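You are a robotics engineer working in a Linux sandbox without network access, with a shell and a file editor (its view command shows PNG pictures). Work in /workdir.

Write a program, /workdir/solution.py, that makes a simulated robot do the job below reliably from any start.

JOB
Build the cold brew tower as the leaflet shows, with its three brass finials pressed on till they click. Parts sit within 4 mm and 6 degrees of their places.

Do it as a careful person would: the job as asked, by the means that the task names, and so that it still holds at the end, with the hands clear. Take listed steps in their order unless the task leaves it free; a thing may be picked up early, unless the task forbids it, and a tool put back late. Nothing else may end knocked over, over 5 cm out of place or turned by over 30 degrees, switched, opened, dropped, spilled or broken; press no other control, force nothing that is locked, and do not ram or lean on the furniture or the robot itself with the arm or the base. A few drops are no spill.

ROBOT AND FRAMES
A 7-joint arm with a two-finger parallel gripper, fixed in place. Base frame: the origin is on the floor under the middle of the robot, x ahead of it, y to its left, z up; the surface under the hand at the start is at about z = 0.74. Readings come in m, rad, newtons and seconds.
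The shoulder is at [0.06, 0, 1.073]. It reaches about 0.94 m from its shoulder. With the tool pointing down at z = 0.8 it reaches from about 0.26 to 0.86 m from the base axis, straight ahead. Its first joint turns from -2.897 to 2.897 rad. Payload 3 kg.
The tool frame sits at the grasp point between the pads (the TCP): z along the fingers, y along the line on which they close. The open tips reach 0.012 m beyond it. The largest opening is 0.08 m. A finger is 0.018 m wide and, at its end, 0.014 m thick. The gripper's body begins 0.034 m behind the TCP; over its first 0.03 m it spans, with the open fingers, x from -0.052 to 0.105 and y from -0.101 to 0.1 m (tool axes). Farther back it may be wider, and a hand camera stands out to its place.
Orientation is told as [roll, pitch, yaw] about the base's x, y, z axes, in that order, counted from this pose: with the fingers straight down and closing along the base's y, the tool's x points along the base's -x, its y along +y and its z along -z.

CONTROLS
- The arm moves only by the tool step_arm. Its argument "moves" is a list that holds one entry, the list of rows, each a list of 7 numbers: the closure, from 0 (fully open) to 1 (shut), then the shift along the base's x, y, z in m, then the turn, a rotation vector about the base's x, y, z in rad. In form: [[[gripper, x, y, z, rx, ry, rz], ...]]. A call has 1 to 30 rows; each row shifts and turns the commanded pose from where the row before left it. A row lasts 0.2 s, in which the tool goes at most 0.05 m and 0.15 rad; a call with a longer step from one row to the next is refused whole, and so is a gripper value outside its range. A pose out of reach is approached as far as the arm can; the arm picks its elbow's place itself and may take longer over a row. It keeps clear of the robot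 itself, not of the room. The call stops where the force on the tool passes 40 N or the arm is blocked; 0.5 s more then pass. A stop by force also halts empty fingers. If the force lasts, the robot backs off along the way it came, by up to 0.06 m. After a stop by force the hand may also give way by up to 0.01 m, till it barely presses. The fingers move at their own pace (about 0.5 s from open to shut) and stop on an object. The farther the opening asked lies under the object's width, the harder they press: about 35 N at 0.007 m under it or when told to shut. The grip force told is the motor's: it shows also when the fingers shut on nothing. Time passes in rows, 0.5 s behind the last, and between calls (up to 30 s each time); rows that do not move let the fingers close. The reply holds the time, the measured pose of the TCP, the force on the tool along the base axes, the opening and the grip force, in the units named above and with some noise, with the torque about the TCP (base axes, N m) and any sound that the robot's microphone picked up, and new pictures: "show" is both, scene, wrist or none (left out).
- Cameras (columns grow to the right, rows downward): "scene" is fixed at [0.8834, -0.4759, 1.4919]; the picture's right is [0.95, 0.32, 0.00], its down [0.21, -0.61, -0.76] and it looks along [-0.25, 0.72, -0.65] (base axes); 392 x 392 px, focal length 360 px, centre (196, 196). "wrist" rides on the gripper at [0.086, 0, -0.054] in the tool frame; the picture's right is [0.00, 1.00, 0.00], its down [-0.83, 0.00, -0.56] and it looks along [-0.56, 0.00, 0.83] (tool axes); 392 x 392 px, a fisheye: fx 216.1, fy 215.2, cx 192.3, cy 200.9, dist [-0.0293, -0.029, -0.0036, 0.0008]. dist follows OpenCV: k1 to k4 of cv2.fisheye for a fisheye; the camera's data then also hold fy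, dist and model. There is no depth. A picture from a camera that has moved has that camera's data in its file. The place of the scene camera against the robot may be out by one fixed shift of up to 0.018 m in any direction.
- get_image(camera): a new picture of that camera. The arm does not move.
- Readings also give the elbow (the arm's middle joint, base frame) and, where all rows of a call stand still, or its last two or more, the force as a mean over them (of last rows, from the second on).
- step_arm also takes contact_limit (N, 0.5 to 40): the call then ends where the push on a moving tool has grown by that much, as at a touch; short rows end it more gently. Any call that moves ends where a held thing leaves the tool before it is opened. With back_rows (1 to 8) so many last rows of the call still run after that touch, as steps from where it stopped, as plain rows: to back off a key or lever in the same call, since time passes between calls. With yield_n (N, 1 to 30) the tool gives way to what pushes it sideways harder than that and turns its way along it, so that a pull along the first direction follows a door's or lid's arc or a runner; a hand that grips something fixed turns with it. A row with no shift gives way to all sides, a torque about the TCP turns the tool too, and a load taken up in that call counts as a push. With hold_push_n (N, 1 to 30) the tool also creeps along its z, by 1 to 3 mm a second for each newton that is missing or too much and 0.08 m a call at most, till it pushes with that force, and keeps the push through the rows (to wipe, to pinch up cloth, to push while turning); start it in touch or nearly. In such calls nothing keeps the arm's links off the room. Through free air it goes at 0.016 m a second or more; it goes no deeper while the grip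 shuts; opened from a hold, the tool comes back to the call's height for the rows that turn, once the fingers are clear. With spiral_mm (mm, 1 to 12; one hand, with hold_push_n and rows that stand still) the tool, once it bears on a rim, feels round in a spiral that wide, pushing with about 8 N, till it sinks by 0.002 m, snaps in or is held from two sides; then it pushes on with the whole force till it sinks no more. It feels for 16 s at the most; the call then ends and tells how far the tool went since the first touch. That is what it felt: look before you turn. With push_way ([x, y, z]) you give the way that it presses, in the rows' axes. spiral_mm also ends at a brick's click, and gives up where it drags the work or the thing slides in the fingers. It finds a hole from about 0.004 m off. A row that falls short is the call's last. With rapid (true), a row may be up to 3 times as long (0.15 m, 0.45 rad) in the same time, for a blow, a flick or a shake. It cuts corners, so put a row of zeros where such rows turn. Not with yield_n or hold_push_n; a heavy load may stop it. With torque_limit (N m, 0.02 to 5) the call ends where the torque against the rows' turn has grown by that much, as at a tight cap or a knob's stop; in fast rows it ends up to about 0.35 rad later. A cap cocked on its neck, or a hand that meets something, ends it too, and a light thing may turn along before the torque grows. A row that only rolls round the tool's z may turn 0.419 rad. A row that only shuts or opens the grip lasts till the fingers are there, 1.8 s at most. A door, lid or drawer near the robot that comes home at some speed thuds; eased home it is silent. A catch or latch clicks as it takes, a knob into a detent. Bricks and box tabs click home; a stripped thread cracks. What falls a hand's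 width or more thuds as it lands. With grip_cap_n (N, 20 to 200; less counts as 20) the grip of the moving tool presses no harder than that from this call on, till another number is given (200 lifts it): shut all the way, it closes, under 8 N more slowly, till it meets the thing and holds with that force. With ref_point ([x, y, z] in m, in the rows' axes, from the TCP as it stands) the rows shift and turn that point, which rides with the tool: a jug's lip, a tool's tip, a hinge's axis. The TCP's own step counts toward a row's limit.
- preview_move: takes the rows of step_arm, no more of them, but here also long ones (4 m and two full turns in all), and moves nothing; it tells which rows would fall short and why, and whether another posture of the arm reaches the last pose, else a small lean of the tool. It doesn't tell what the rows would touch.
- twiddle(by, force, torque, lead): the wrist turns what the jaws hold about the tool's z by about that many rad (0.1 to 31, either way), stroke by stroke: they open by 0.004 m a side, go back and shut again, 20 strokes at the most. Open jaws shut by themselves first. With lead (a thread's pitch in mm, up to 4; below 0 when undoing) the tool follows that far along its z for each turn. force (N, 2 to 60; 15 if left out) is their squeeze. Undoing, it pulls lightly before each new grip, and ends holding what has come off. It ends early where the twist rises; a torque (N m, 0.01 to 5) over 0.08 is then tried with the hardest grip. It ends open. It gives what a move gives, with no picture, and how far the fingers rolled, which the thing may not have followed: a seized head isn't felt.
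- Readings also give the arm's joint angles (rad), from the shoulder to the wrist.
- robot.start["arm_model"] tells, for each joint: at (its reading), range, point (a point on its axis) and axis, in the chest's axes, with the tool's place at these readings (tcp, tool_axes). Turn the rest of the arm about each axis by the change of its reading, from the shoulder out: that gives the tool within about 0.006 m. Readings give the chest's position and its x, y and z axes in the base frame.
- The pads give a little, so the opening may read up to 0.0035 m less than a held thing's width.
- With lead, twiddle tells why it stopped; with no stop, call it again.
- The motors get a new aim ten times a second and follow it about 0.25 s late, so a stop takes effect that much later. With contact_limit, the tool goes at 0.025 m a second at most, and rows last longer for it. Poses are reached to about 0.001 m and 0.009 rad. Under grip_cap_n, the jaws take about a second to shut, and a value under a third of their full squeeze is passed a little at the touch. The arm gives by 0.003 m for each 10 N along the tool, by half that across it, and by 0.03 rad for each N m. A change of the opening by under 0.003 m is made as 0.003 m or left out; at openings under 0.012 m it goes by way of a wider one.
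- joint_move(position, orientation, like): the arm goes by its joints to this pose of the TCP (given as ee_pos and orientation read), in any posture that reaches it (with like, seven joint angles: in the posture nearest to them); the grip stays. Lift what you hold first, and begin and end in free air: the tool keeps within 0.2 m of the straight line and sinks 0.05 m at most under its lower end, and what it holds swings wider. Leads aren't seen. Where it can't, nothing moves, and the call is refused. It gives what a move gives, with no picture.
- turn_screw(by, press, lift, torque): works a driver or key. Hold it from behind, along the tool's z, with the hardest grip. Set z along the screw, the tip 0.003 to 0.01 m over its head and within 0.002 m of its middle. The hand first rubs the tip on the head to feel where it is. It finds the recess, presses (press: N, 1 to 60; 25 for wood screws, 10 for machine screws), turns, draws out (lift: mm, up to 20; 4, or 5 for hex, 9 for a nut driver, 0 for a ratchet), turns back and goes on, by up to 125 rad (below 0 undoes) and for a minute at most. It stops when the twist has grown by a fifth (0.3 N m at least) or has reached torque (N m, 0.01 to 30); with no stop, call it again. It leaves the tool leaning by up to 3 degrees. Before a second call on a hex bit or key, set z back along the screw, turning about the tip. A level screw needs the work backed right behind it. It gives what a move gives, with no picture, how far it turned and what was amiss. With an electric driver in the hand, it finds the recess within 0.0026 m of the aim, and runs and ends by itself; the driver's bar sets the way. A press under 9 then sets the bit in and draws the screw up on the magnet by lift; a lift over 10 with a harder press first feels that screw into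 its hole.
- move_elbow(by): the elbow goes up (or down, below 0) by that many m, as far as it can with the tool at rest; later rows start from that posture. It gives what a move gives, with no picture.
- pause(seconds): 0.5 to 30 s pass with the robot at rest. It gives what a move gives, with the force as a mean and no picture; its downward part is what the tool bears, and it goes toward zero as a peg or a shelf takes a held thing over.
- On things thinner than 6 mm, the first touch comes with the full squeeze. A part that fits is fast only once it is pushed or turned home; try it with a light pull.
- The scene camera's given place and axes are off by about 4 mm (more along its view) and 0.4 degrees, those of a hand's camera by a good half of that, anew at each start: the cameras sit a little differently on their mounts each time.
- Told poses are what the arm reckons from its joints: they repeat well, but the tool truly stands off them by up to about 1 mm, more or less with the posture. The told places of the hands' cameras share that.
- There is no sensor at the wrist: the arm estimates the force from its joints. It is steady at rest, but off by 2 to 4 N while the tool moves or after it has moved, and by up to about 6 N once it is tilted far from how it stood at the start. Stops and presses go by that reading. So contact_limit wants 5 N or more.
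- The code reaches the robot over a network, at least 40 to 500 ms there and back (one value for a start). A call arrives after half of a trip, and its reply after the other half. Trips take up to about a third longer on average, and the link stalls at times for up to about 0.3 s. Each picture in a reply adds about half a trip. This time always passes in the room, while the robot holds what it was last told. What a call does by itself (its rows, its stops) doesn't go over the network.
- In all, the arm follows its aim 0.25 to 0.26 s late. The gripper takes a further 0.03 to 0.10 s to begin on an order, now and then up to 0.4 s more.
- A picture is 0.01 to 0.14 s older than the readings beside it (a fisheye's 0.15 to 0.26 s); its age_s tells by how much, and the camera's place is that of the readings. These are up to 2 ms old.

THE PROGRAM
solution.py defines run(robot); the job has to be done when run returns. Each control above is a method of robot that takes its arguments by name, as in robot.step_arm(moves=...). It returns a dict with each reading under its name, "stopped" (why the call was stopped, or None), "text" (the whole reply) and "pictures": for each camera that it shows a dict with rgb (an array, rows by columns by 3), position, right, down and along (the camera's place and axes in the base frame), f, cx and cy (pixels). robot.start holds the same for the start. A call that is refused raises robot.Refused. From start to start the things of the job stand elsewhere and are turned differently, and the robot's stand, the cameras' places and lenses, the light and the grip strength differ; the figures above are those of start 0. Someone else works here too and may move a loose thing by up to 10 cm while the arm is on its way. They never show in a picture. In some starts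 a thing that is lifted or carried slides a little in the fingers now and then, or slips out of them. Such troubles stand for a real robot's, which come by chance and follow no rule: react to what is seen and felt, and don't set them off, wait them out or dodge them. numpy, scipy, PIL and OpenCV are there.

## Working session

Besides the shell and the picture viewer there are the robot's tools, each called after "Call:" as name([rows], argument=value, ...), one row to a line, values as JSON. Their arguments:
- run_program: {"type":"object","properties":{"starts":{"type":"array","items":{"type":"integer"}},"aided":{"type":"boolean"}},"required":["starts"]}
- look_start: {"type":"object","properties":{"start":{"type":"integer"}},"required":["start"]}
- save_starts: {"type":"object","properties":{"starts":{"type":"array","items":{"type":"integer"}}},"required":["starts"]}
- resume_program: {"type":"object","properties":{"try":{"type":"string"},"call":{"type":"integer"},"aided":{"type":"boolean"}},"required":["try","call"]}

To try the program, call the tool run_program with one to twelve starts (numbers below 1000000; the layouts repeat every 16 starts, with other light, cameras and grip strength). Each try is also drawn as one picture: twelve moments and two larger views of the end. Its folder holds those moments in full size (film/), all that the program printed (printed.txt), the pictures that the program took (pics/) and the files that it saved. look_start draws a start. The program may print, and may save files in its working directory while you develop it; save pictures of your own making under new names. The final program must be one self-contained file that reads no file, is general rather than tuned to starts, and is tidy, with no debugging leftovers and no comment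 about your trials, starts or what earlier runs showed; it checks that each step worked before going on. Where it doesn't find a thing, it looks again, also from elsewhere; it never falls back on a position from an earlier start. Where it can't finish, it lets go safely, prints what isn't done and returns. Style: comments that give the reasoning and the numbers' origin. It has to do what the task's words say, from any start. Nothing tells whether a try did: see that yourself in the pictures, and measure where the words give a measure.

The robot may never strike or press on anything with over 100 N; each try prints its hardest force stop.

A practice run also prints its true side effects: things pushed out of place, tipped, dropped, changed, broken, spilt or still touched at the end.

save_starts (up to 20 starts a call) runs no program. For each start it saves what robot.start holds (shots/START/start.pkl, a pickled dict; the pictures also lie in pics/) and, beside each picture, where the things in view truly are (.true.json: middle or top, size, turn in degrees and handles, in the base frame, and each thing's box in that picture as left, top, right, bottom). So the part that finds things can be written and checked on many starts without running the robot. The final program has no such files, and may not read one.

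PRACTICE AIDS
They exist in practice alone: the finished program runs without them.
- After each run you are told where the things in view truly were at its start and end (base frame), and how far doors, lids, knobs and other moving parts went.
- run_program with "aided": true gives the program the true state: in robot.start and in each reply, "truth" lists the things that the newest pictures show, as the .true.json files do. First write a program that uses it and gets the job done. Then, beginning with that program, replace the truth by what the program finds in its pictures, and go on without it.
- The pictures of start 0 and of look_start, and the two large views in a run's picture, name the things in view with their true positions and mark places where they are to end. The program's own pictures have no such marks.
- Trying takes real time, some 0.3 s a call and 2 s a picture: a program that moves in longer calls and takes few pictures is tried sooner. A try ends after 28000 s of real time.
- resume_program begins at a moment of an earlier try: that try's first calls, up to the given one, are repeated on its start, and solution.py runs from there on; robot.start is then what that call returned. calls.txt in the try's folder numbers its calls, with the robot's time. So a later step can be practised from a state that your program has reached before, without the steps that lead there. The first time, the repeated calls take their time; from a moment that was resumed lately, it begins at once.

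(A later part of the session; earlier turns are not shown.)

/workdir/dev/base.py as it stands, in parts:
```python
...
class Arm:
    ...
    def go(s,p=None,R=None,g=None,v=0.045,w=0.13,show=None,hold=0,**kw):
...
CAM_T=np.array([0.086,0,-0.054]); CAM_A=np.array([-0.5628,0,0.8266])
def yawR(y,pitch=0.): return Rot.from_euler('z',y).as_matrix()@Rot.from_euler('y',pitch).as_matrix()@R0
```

Call:
run_program(starts=[4], aided=true)

```text
start 4: the program ran to its end; ended at 30 s after 22 calls; force stops 0; side effects: none; picture: runs/003_start4/film.png
truly, at the start (base frame, m): round tower base middle [0.47, 0.373, 0.753], turned -131.0 degrees; long walnut post middle [0.366, 0.75, 0.829], turned -13.0 degrees; short beech post middle [0.379, 0.696, 0.825], turned -13.0 degrees; long walnut post middle [0.414, 0.739, 0.829], turned -13.0 degrees; short beech post middle [0.427, 0.684, 0.825], turned -13.0 degrees; long walnut post middle [0.463, 0.727, 0.829], turned -13.0 degrees; short beech post middle [0.476, 0.673, 0.825], turned -13.0 degrees; three-armed shelf middle [0.272, 0.495, 0.746], turned -2.0 degrees; three-armed shelf middle [0.133, 0.664, 0.746], turned 77.0 degrees; cork coaster middle [0.661, 0.091, 0.748], turned 8.0 degrees; straight glass carafe middle [0.608, 0.514, 0.776], turned -131.0 degrees; white drip lid middle [0.455, 0.059, 0.748], turned 11.0 degrees; short grounds glass middle [0.517, 0.195, 0.768], turned 8.0 degrees; stemmed steel filter middle [0.607, 0.287, 0.78], turned 140.0 degrees; red shower lid middle [0.562, 0.023, 0.748], turned 174.0 degrees; tall water glass middle [0.58, 0.618, 0.777], turned 153.0 degrees
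truly, at the end (base frame, m): round tower base middle [0.47, 0.373, 0.753], turned -131.0 degrees; long walnut post middle [0.366, 0.75, 0.829], turned -13.0 degrees; short beech post middle [0.379, 0.696, 0.825], turned -13.0 degrees; long walnut post middle [0.414, 0.739, 0.829], turned -13.0 degrees; short beech post middle [0.427, 0.684, 0.825], turned -13.0 degrees; long walnut post middle [0.463, 0.727, 0.829], turned -13.0 degrees; short beech post middle [0.476, 0.673, 0.825], turned -13.0 degrees; three-armed shelf middle [0.272, 0.495, 0.746], turned -2.0 degrees; three-armed shelf middle [0.133, 0.664, 0.746], turned 77.0 degrees; cork coaster middle [0.661, 0.091, 0.748], turned 8.0 degrees; straight glass carafe middle [0.608, 0.514, 0.776], turned -131.0 degrees; white drip lid middle [0.455, 0.059, 0.748], turned 11.0 degrees; short grounds glass middle [0.517, 0.195, 0.768], turned 8.0 degrees; stemmed steel filter middle [0.607, 0.287, 0.78], turned 140.0 degrees; red shower lid middle [0.562, 0.023, 0.748], turned 174.0 degrees; tall water glass middle [0.58, 0.618, 0.777], turned 153.0 degrees
STOP None [0.7724 0.5154 1.0089] [0.7928717  0.53412566 1.00440687]
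STOP None [0.7723 0.5154 1.0089] [0.82090585 0.55447666 0.98440687]
[0.82090585 0.55447666 0.98440687] [0.7723, 0.5154, 1.0089] [-0.5, -0.7, -1.7]
STOP None [0.7729 0.5151 1.0078] [0.86790585 0.48973266 0.98440687]
[0.86790585 0.48973266 0.98440687] [0.7729, 0.5151, 1.0078] [-1.1, -0.6, -1.6]
STOP None [0.7758 0.5123 1.007 ] [0.91490585 0.42498866 0.98440687]
[0.91490585 0.42498866 0.98440687] [0.7758, 0.5123, 1.007] [0.3, -1.6, -0.3]
STOP None [0.7815 0.5049 1.0065] [0.96190585 0.36024466 0.98440687]
[0.96190585 0.36024466 0.98440687] [0.7815, 0.5049, 1.0065] [0.5, -1.3, -0.2]
STOP None [0.7881 0.4956 1.0057] [1.00890585 0.29550066 0.98440687]
[1.00890585 0.29550066 0.98440687] [0.7881, 0.4956, 1.0057] [-2.8, -1.6, 0.4]
STOP None [0.852  0.3834 0.9788] [0.97882379 0.27366301 0.91585757]
[0.97882379 0.27366301 0.91585757] [0.852, 0.3834, 0.9788] [-0.7, -1.2, -0.8]
STOP None [0.8533 0.3818 0.9782] [0.93182379 0.33840701 0.91585757]
[0.93182379 0.33840701 0.91585757] [0.8533, 0.3818, 0.9782] [-0.6, -1.1, -2.5]
STOP None [0.853  0.3817 0.9758] [0.88482379 0.40315101 0.91585757]
[0.88482379 0.40315101 0.91585757] [0.853, 0.3817, 0.9758] [-1.3, -1.2, -1.5]
STOP None [0.8496 0.3908 0.9683] [0.83782379 0.46789501 0.91585757]
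[0.83782379 0.46789501 0.91585757] [0.8496, 0.3908, 0.9683] [0.0, -0.7, -1.4]
STOP None [0.8367 0.4153 0.9597] [0.79082379 0.53263901 0.91585757]
[0.79082379 0.53263901 0.91585757] [0.8367, 0.4153, 0.9597] [0.0, -3.5, -0.2]
STOP None [0.7486 0.4689 0.9083] [0.73465973 0.4918675  0.88758588]
STOP None [0.7484 0.4691 0.9079] [0.76269388 0.5122185  0.86758588]
[0.76269388 0.5122185  0.86758588] [0.7484, 0.4691, 0.9079] [-0.6, -0.5, 0.5]
STOP None [0.7484 0.4691 0.9079] [0.80969388 0.4474745  0.86758588]
[0.80969388 0.4474745  0.86758588] [0.7484, 0.4691, 0.9079] [-0.8, -0.4, 0.5]
STOP None [0.7495 0.4669 0.9069] [0.85669388 0.3827305  0.86758588]
[0.85669388 0.3827305  0.86758588] [0.7495, 0.4669, 0.9069] [0.2, 0.4, -0.5]
STOP None [0.7518 0.4638 0.9058] [0.90369388 0.3179865  0.86758588]
[0.90369388 0.3179865  0.86758588] [0.7518, 0.4638, 0.9058] [-1.5, 0.6, -1.1]
STOP None [0.7564 0.4553 0.9056] [0.95069388 0.2532425  0.86758588]
[0.95069388 0.2532425  0.86758588] [0.7564, 0.4553, 0.9056] [-1.5, -0.7, 1.4]
```

```bash
cd /workdir; cat > dev/e1.py <<'EOF'
def run(robot):
    a=Arm(robot)
    B=np.array([0.7175,0.5412,0.742]); u=np.array([0.5875,-0.8093,0]); n=np.array([0.8093,0.5875,0]); up=n*0.5+np.array([0,0,0.866])
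    N=-n*0.866+np.array([0,0,0.5])
    yaw=np.arctan2(n[1],n[0])
    a.go(a.p+[0.05,0.05,0.03],yawR(yaw+1.5))
    a.go(None,yawR(yaw+np.pi))
    a.go([0.68,0.38,1.08],yawR(yaw+np.pi,1.2))
    for v,pitch,d in [(0.215,1.35,0.125),(0.135,1.25,0.125),(0.055,1.1,0.135)]:
        xs=[0.06,0.13,0.21,0.29,0.35]
        if v==0.135: xs=xs[::-1]
        for x in xs:
            R=yawR(yaw+np.pi,pitch); T=B+u*x+up*v
            cam=T-d*(R@CAM_A); p=cam-R@CAM_T
            # keep the finger tips 2 cm off the sheet and over the glasses
            gap=(p-B)@N
            if gap<0.035: p=p+N*(0.035-gap)
            p[2]=max(p[2],0.87)
            r=a.go(p,R,hold=2,show='wrist'); print(p,r['ee_pos'],r['ft_force'],r['joint angles'])
    a.go(a.p+[-0.1,-0.05,0.1])
EOF
cat dev/base.py dev/e1.py > solution.py
```

```text
(no output)
```

Call:
run_program(starts=[4], aided=true)

```text
start 4: the program ran to its end; ended at 39 s after 19 calls; force stops 0; side effects: none; picture: runs/004_start4/film.png
truly, at the start (base frame, m): round tower base middle [0.47, 0.373, 0.753], turned -131.0 degrees; long walnut post middle [0.366, 0.75, 0.829], turned -13.0 degrees; short beech post middle [0.379, 0.696, 0.825], turned -13.0 degrees; long walnut post middle [0.414, 0.739, 0.829], turned -13.0 degrees; short beech post middle [0.427, 0.684, 0.825], turned -13.0 degrees; long walnut post middle [0.463, 0.727, 0.829], turned -13.0 degrees; short beech post middle [0.476, 0.673, 0.825], turned -13.0 degrees; three-armed shelf middle [0.272, 0.495, 0.746], turned -2.0 degrees; three-armed shelf middle [0.133, 0.664, 0.746], turned 77.0 degrees; cork coaster middle [0.661, 0.091, 0.748], turned 8.0 degrees; straight glass carafe middle [0.608, 0.514, 0.776], turned -131.0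 degrees; white drip lid middle [0.455, 0.059, 0.748], turned 11.0 degrees; short grounds glass middle [0.517, 0.195, 0.768], turned 8.0 degrees; stemmed steel filter middle [0.607, 0.287, 0.78], turned 140.0 degrees; red shower lid middle [0.562, 0.023, 0.748], turned 174.0 degrees; tall water glass middle [0.58, 0.618, 0.777], turned 153.0 degrees
truly, at the end (base frame, m): round tower base middle [0.47, 0.373, 0.753], turned -131.0 degrees; long walnut post middle [0.366, 0.75, 0.829], turned -13.0 degrees; short beech post middle [0.379, 0.696, 0.825], turned -13.0 degrees; long walnut post middle [0.414, 0.739, 0.829], turned -13.0 degrees; short beech post middle [0.427, 0.684, 0.825], turned -13.0 degrees; long walnut post middle [0.463, 0.727, 0.829], turned -13.0 degrees; short beech post middle [0.476, 0.673, 0.825], turned -13.0 degrees; three-armed shelf middle [0.272, 0.495, 0.746], turned -2.0 degrees; three-armed shelf middle [0.133, 0.664, 0.746], turned 77.0 degrees; cork coaster middle [0.661, 0.091, 0.748], turned 8.0 degrees; straight glass carafe middle [0.608, 0.514, 0.776], turned -131.0 degrees; white drip lid middle [0.455, 0.059, 0.748], turned 11.0 degrees; short grounds glass middle [0.517, 0.195, 0.768], turned 8.0 degrees; stemmed steel filter middle [0.607, 0.287, 0.78], turned 140.0 degrees; red shower lid middle [0.562, 0.023, 0.748], turned 174.0 degrees; tall water glass middle [0.58, 0.618, 0.777], turned 153.0 degrees
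STOP None [0.703  0.4077 1.051 ] [0.79802884 0.52551154 0.92372243]
[0.79802884 0.52551154 0.92372243] [0.703, 0.4077, 1.051] [-1.1, -3.1, -1.6] [0.279, 0.59, 0.335, 1.929, 0.005, -0.567, -3.344]
STOP None [0.7186 0.4146 1.0371] [0.83915384 0.46886054 0.92372243]
[0.83915384 0.46886054 0.92372243] [0.7186, 0.4146, 1.0371] [-1.2, -2.4, -1.3] [0.237, 0.675, 0.396, 1.848, 0.01, -0.569, -3.409]
[0.88615384 0.40411654 0.92372243] [0.8856, 0.403, 0.9239] [-0.5, -2.0, -1.7] [0.185, 1.693, 1.094, 0.545, -0.716, -0.141, -3.622]
STOP None [0.8901 0.3952 0.9241] [0.93315384 0.33937254 0.92372243]
[0.93315384 0.33937254 0.92372243] [0.8901, 0.3952, 0.9241] [-0.7, -1.7, -0.6] [0.175, 1.73, 1.208, 0.513, -0.826, -0.105, -3.63]
STOP None [0.8948 0.3872 0.9252] [0.96840384 0.29081454 0.92372243]
[0.96840384 0.29081454 0.92372243] [0.8948, 0.3872, 0.9252] [-0.3, -1.9, -2.3] [0.162, 1.731, 1.23, 0.518, -0.815, -0.098, -3.663]
STOP None [0.911  0.3338 0.9025] [0.93587934 0.26720383 0.87      ]
[0.93587934 0.26720383 0.87      ] [0.911, 0.3338, 0.9025] [0.1, -3.4, -0.4] [0.003, 1.742, 1.258, 0.654, -0.895, -0.072, -3.66]
[0.90062934 0.31576183 0.87      ] [0.9003, 0.3173, 0.87] [0.0, -2.4, -0.5] [-0.072, 1.677, 1.04, 0.775, -0.956, -0.122, -3.424]
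[0.85362934 0.38050583 0.87      ] [0.853, 0.3818, 0.8702] [-0.5, -3.9, -1.4] [0.183, 1.4, 0.384, 0.972, -0.553, -0.393, -3.114]
[0.80662934 0.44524983 0.87      ] [0.8053, 0.4464, 0.8698] [-1.4, -1.7, -2.0] [0.415, 1.295, 0.155, 1.115, -0.225, -0.499, -3.143]
[0.76550434 0.50190083 0.87      ] [0.7649, 0.5038, 0.8706] [0.5, -4.3, -2.1] [0.6, 1.272, 0.04, 1.147, 0.002, -0.522, -3.187]
[0.72979175 0.47597578 0.87      ] [0.7286, 0.4773, 0.8705] [-0.4, -1.1, -1.3] [0.579, 1.047, 0.066, 1.504, 0.033, -0.504, -3.229]
[0.77091675 0.41932478 0.87      ] [0.7697, 0.4214, 0.8698] [-1.1, -2.2, -1.2] [0.401, 1.066, 0.138, 1.477, -0.178, -0.482, -3.164]
[0.81791675 0.35458078 0.87      ] [0.8172, 0.3563, 0.87] [0.7, -3.5, -2.9] [0.178, 1.129, 0.264, 1.381, -0.445, -0.414, -3.1]
[0.86491675 0.28983678 0.87      ] [0.8641, 0.292, 0.8697] [-1.1, -2.6, -0.8] [-0.084, 1.274, 0.532, 1.213, -0.759, -0.258, -3.105]
[0.90016675 0.24127878 0.87      ] [0.8991, 0.2433, 0.8695] [-1.0, -1.5, -1.6] [-0.257, 1.445, 0.846, 1.1, -0.808, -0.086, -3.389]
```

```bash
cd /workdir; ls runs/004_start4/pics runs/004_start4; cat > dev/mont.py <<'EOF'
import sys,cv2,numpy as np
def mont(files,out,cols=4,scale=1.0):
    ims=[]
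    for f in files:
        im=cv2.imread(f) if isinstance(f,str) else f
        im=cv2.resize(im,None,fx=scale,fy=scale,interpolation=cv2.INTER_CUBIC)
        if isinstance(f,str): cv2.putText(im,f.split('/')[-1],(3,14),0,0.5,(0,255,255),1)
        ims.append(im)
    h=max(i.shape[0] for i in ims); w=max(i.shape[1] for i in ims)
    ims=[np.pad(i,((0,h-i.shape[0]),(0,w-i.shape[1]),(0,0))) for i in ims]
    while len(ims)%cols: ims.append(np.zeros_like(ims[0]))
    cv2.imwrite(out,np.vstack([np.hstack(ims[i:i+cols]) for i in range(0,len(ims),cols)]))
if __name__=='__main__':
    mont(sys.argv[4:],sys.argv[1],int(sys.argv[2]),float(sys.argv[3]))
EOF
python3 dev/mont.py v/a.png 4 1 runs/004_start4/pics/*wrist.png
```

```text
runs/004_start4:
calls.txt
film
film.png
pics
printed.txt
solution.py

runs/004_start4/pics:
000_scene.json
000_scene.png
000_wrist.json
000_wrist.png
005_wrist.json
005_wrist.png
007_wrist.json
007_wrist.png
008_wrist.json
008_wrist.png
009_wrist.json
009_wrist.png
011_wrist.json
011_wrist.png
012_wrist.json
012_wrist.png
013_wrist.json
013_wrist.png
014_wrist.json
014_wrist.png
016_wrist.json
016_wrist.png
017_wrist.json
017_wrist.png
018_wrist.json
018_wrist.png
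019_wrist.json
019_wrist.png
021_wrist.json
021_wrist.png
022_wrist.json
022_wrist.png
023_wrist.json
023_wrist.png
```

View /workdir/v/a.png

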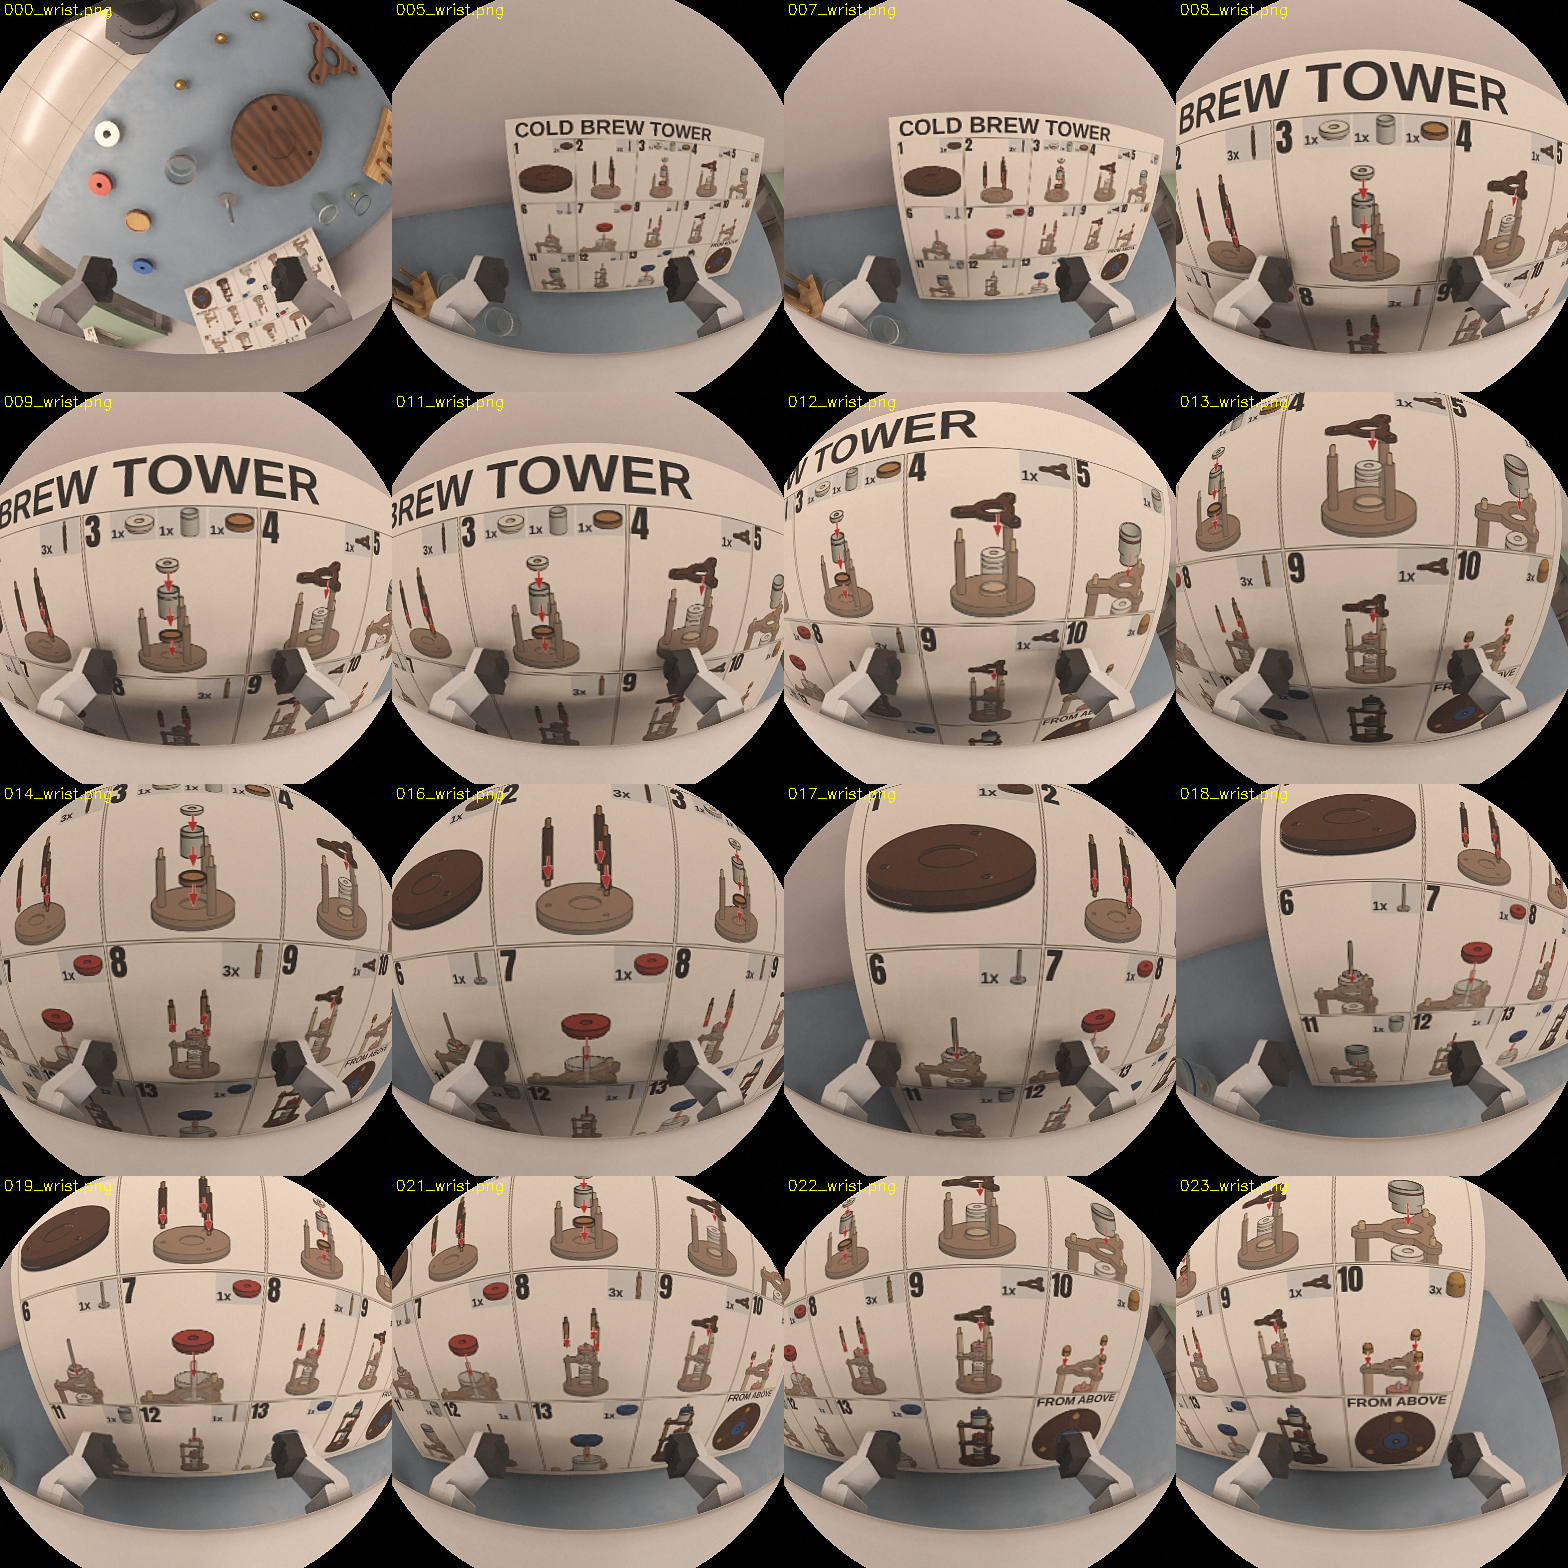

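```bash
cd /workdir; cat > dev/e1.py <<'EOF'
def look(a,T,yaw,pitch,d,minz=0.80,up=0.0):
    R=yawR(yaw,pitch); cam=np.array(T)-d*(R@CAM_A); p=cam-R@CAM_T; p[2]=max(p[2],minz)
    if up: a.go([a.p[0],a.p[1],max(up,a.p[2])]); a.go([p[0],p[1],max(up,p[2])],R)
    r=a.go(p,R,hold=2,show='wrist'); print(np.round(p,3),r['ee_pos'],r['ft_force'],r['joint angles'])
def run(robot):
    a=Arm(robot)
    print(json.dumps(robot.start['truth']))
    B=np.array([0.7175,0.5412,0.742]); u=np.array([0.5875,-0.8093,0]); n=np.array([0.8093,0.5875,0]); up=n*0.5+np.array([0,0,0.866])
    N=-n*0.866+np.array([0,0,0.5])
    yaw=np.arctan2(n[1],n[0])
    a.go([0.66,0.46,0.92],yawR(yaw,-0.3))
    for x in [0.05,0.13,0.21,0.29,0.37]:
        T=B+u*x+up*0.05
        R=yawR(yaw,-0.42); cam=T-0.12*(R@CAM_A); p=cam-R@CAM_T; p[2]=max(p[2],0.85); 
        p=p+N*(0.03-(p-B)@N)
        r=a.go(p,R,hold=2,show='wrist'); print(np.round(p,3),r['ee_pos'],r['ft_force'],r['joint angles'])
    a.go(a.p+[-0.08,-0.05,0.1],yawR(0))
    things={'blue':[0.78,0.03,0.75],'cork':[0.661,0.091,0.75],'red':[0.562,0.023,0.75],'white':[0.455,0.059,0.75],'grounds':[0.517,0.195,0.78],'filter':[0.607,0.287,0.78],'carafe':[0.608,0.514,0.78],'water':[0.58,0.618,0.78],'base':[0.47,0.373,0.766],'fin':[0.28,0.32,0.75],'shelf':[0.272,0.495,0.75]}
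    for k,T in things.items():
        y=np.arctan2(T[1],T[0]); print(k)
        mz={'grounds':0.82,'filter':0.84,'carafe':0.835,'water':0.835}.get(k,0.79)
        look(a,T,y,0,0.12,mz,up=0.9)
        if np.hypot(T[0],T[1])<0.75: look(a,T,y,0.55,0.16,0.86)
    T=[0.47,0.67,0.86]
    look(a,T,0.9,-0.3,0.16,0.93,up=0.97)
    look(a,[0.43,0.71,0.86],1.3,-0.5,0.16,0.94,up=0.97)
    look(a,[0.52,0.69,0.84],2.0,-0.3,0.14,0.93,up=0.97)
EOF
cat dev/base.py dev/e1.py > solution.py
```

```text
(no output)
```

Call:
run_program(starts=[4], aided=true)

```text
start 4: the program ran to its end; ended at 96 s after 57 calls; force stops 0; side effects: none; picture: runs/005_start4/film.png
truly, at the start (base frame, m): round tower base middle [0.47, 0.373, 0.753], turned -131.0 degrees; long walnut post middle [0.366, 0.75, 0.829], turned -13.0 degrees; short beech post middle [0.379, 0.696, 0.825], turned -13.0 degrees; long walnut post middle [0.414, 0.739, 0.829], turned -13.0 degrees; short beech post middle [0.427, 0.684, 0.825], turned -13.0 degrees; long walnut post middle [0.463, 0.727, 0.829], turned -13.0 degrees; short beech post middle [0.476, 0.673, 0.825], turned -13.0 degrees; three-armed shelf middle [0.272, 0.495, 0.746], turned -2.0 degrees; three-armed shelf middle [0.133, 0.664, 0.746], turned 77.0 degrees; cork coaster middle [0.661, 0.091, 0.748], turned 8.0 degrees; straight glass carafe middle [0.608, 0.514, 0.776], turned -131.0 degrees; white drip lid middle [0.455, 0.059, 0.748], turned 11.0 degrees; short grounds glass middle [0.517, 0.195, 0.768], turned 8.0 degrees; stemmed steel filter middle [0.607, 0.287, 0.78], turned 140.0 degrees; red shower lid middle [0.562, 0.023, 0.748], turned 174.0 degrees; tall water glass middle [0.58, 0.618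, 0.777], turned 153.0 degrees
truly, at the end (base frame, m): round tower base middle [0.47, 0.373, 0.753], turned -131.0 degrees; long walnut post middle [0.366, 0.75, 0.829], turned -13.0 degrees; short beech post middle [0.379, 0.696, 0.825], turned -13.0 degrees; long walnut post middle [0.414, 0.739, 0.829], turned -13.0 degrees; short beech post middle [0.427, 0.684, 0.825], turned -13.0 degrees; long walnut post middle [0.463, 0.727, 0.829], turned -13.0 degrees; short beech post middle [0.476, 0.673, 0.825], turned -13.0 degrees; three-armed shelf middle [0.272, 0.495, 0.746], turned -2.0 degrees; three-armed shelf middle [0.133, 0.664, 0.746], turned 77.0 degrees; cork coaster middle [0.661, 0.091, 0.748], turned 8.0 degrees; straight glass carafe middle [0.608, 0.514, 0.776], turned -131.0 degrees; white drip lid middle [0.455, 0.059, 0.748], turned 11.0 degrees; short grounds glass middle [0.517, 0.195, 0.768], turned 8.0 degrees; stemmed steel filter middle [0.607, 0.287, 0.78], turned 140.0 degrees; red shower lid middle [0.562, 0.023, 0.748], turned 174.0 degrees; tall water glass middle [0.58, 0.618, 0.777], turned 153.0 degrees
-0.047, 1.901, 0.051, 0.595, -0.024]
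[0.698 0.096 0.86 ] [0.6991, 0.0966, 0.86] [-0.7, -0.5, -0.5] [0.176, 0.935, -0.044, 1.136, 0.033, 1.623, -0.014]
red
[0.58  0.024 0.795] [0.5818, 0.0239, 0.7953] [-0.3, -1.3, -0.6] [0.124, 0.442, -0.068, 2.3, 0.075, 0.405, -0.052]
[0.599 0.025 0.86 ] [0.6008, 0.0251, 0.8606] [0.2, -0.3, -1.8] [0.115, 0.583, -0.079, 1.761, 0.042, 1.354, -0.031]
white
[0.473 0.061 0.795] [0.4742, 0.0615, 0.7952] [-0.7, -1.0, 0.4] [0.175, 0.262, -0.023, 2.644, 0.028, 0.236, -0.007]
[0.492 0.064 0.86 ] [0.4934, 0.0643, 0.8609] [-0.1, -0.8, 0.6] [0.171, 0.328, -0.028, 2.187, 0.019, 1.18, -0.002]
grounds
[0.534 0.202 0.825] [0.5355, 0.2013, 0.8256] [-1.3, -0.3, 0.3] [0.318, 0.353, 0.077, 2.335, -0.065, 0.459, 0.08]
[0.552 0.208 0.86 ] [0.5532, 0.2081, 0.8608] [0.3, -1.0, 1.0] [0.314, 0.565, 0.089, 1.792, -0.028, 1.339, 0.049]
filter
[0.624 0.295 0.84 ] [0.625, 0.2949, 0.841] [-1.1, -1.1, 0.9] [0.405, 0.581, 0.08, 1.873, -0.066, 0.691, 0.077]
[0.641 0.303 0.86 ] [0.6417, 0.3025, 0.8611] [-1.2, -0.9, -1.8] [0.428, 0.979, 0.08, 1.056, -0.044, 1.658, 0.054]
carafe
[0.622 0.526 0.835] [0.6226, 0.5262, 0.8358] [-0.8, 0.1, -0.2] [0.661, 1.016, 0.145, 1.103, -0.147, 1.033, 0.11]
water
STOP None [0.6031 0.5949 0.9005] [0.59263553 0.63146338 0.9       ]
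STOP None [0.6006 0.5983 0.8923] [0.59263553 0.63146338 0.835     ]
[0.593 0.631 0.835] [0.6006, 0.5983, 0.8923] [0.1, -0.2, -1.5] [0.799, 1.307, 0.152, 0.417, -0.148, 1.422, 0.072]
base
[0.484 0.384 0.811] [0.4841, 0.3844, 0.8113] [0.5, -1.1, -0.8] [0.696, 0.497, 0.038, 2.129, -0.033, 0.517, 0.086]
[0.499 0.396 0.86 ] [0.4989, 0.3969, 0.8603] [-0.2, -0.4, -0.4] [0.684, 0.726, 0.054, 1.511, -0.007, 1.454, 0.065]
fin
[0.292 0.334 0.795] [0.2916, 0.3343, 0.7954] [-0.9, -1.3, -0.1] [0.782, 0.246, 0.147, 2.683, -0.159, 0.218, 0.229]
[0.305 0.348 0.86 ] [0.3042, 0.3485, 0.8605] [-0.6, 0.1, 0.3] [0.717, 0.305, 0.225, 2.236, -0.017, 1.159, 0.11]
shelf
[0.281 0.511 0.795] [0.2802, 0.5114, 0.7956] [0.8, -0.5, 0.9] [0.939, 0.515, 0.208, 2.173, -0.229, 0.475, 0.257]
[0.29  0.528 0.86 ] [0.2894, 0.5281, 0.8609] [1.4, -1.6, 1.3] [0.934, 0.693, 0.258, 1.595, -0.105, 1.424, 0.162]
[0.453 0.649 0.934] [0.4523, 0.6492, 0.9347] [-0.1, -2.2, -1.0] [0.885, 0.665, 0.175, 1.56, -0.237, 0.637, 0.276]
[0.419 0.67  0.94 ] [0.4179, 0.6709, 0.941] [-1.2, -3.5, -0.2] [0.745, 0.649, 0.363, 1.709, -0.206, 0.339, -0.138]
[0.525 0.68  0.93 ] [0.524, 0.6795, 0.9305] [0.6, -0.3, 0.1] [0.674, 1.112, 0.536, 0.833, -0.237, 1.126, -1.014]
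```

```bash
cd /workdir; head -c 5000 runs/005_start4/printed.txt | tail -c 2600; f=(runs/005_start4/pics/*wrist.png); echo ${#f[@]}; python3 dev/mont.py v/a.png 3 1.4 ${f[@]:1:5};  python3 dev/mont.py v/b.png 4 1.1 ${f[@]:6:12}; python3 dev/mont.py v/c.png 4 1.1 ${f[@]:18:12}
```

```text
8486] [-2.1, -2.3, 0.4] [0.592, 1.297, 0.093, 0.688, -0.124, 0.738, 0.047]
[0.815 0.452 0.848] [0.815, 0.4519, 0.847] [-0.5, -0.4, -1.5] [0.494, 1.375, 0.124, 0.548, -0.094, 0.801, -0.084]
STOP None [0.825  0.4347 0.8471] [0.86243543 0.38689849 0.84814724]
[0.862 0.387 0.848] [0.825, 0.4347, 0.8471] [0.1, -0.3, -0.7] [0.469, 1.386, 0.129, 0.529, -0.086, 0.812, -0.113]
STOP None [0.8308 0.4242 0.8487] [0.90943543 0.32215449 0.84814724]
[0.909 0.322 0.848] [0.8308, 0.4242, 0.8487] [2.2, -2.0, -0.8] [0.464, 1.461, 0.134, 0.384, -0.082, 0.88, -0.136]
STOP None [0.8352 0.4154 0.8489] [0.95643543 0.25741049 0.84814724]
[0.956 0.257 0.848] [0.8352, 0.4154, 0.8489] [1.2, -1.7, 0.4] [0.45, 1.461, 0.138, 0.387, -0.08, 0.88, -0.15]
blue
[0.798 0.031 0.795] [0.799, 0.0311, 0.795] [-0.7, -1.5, -0.2] [0.084, 0.96, -0.058, 1.312, 0.061, 0.876, -0.026]
cork
[0.679 0.094 0.795] [0.68, 0.0936, 0.7951] [-0.4, -0.5, -1.0] [0.197, 0.649, -0.047, 1.901, 0.051, 0.595, -0.024]
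[0.698 0.096 0.86 ] [0.6991, 0.0966, 0.86] [-0.7, -0.5, -0.5] [0.176, 0.935, -0.044, 1.136, 0.033, 1.623, -0.014]
red
[0.58  0.024 0.795] [0.5818, 0.0239, 0.7953] [-0.3, -1.3, -0.6] [0.124, 0.442, -0.068, 2.3, 0.075, 0.405, -0.052]
[0.599 0.025 0.86 ] [0.6008, 0.0251, 0.8606] [0.2, -0.3, -1.8] [0.115, 0.583, -0.079, 1.761, 0.042, 1.354, -0.031]
white
[0.473 0.061 0.795] [0.4742, 0.0615, 0.7952] [-0.7, -1.0, 0.4] [0.175, 0.262, -0.023, 2.644, 0.028, 0.236, -0.007]
[0.492 0.064 0.86 ] [0.4934, 0.0643, 0.8609] [-0.1, -0.8, 0.6] [0.171, 0.328, -0.028, 2.187, 0.019, 1.18, -0.002]
grounds
[0.534 0.202 0.825] [0.5355, 0.2013, 0.8256] [-1.3, -0.3, 0.3] [0.318, 0.353, 0.077, 2.335, -0.065, 0.459, 0.08]
[0.552 0.208 0.86 ] [0.5532, 0.2081, 0.8608] [0.3, -1.0, 1.0] [0.314, 0.565, 0.089, 1.792, -0.028, 1.339, 0.049]
filter
[0.624 0.295 0.84 ] [0.625, 0.2949, 0.841] [-1.1, -1.1, 0.9] [0.405, 0.581, 0.08, 1.873, -0.066, 0.691, 0.077]
[0.641 0.303 0.86 ] [0.6417, 0.3025, 0.8611] [-1.2, -0.9, -1.8] [0.428, 0.979, 0.08, 1.056, -0.044, 1.658, 0.054]
carafe
[0.622 0.526 0.835] [0.6226, 0.5262, 0.8358] [-0.8, 0.1, -0.2] [0.661, 1.016, 0.145, 1.103, -0.147, 1.033, 0.11]
water
STOP None [0.6031 0.5949 0.9005] [0.59263553 0.63146338 0.9       ]
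STOP None [0.6006 0.5983 0.8923] [0.59263553 0.63146338 0.835     ]
[0.593 0.631 0.835] [0.6006, 0.5983, 0.8923] [0.1, -0.2, -1.5] [0.799, 1.307, 0.152, 0.417, -0.148, 1.422, 0.072]
base
[0.484 0.384 0.811] [0.4841, 0.3844, 0.8113] [0.5, -1.1, -0.8] [0.696, 0.497, 0.038, 2.129, -0.033, 0.517, 0.086]
[0.499 0.396 0.86 ] [0.4989, 0.3969, 0.8603] [-0.2, -0.4, -0.4] [0.684, 0.726, 0.054, 1.528
```

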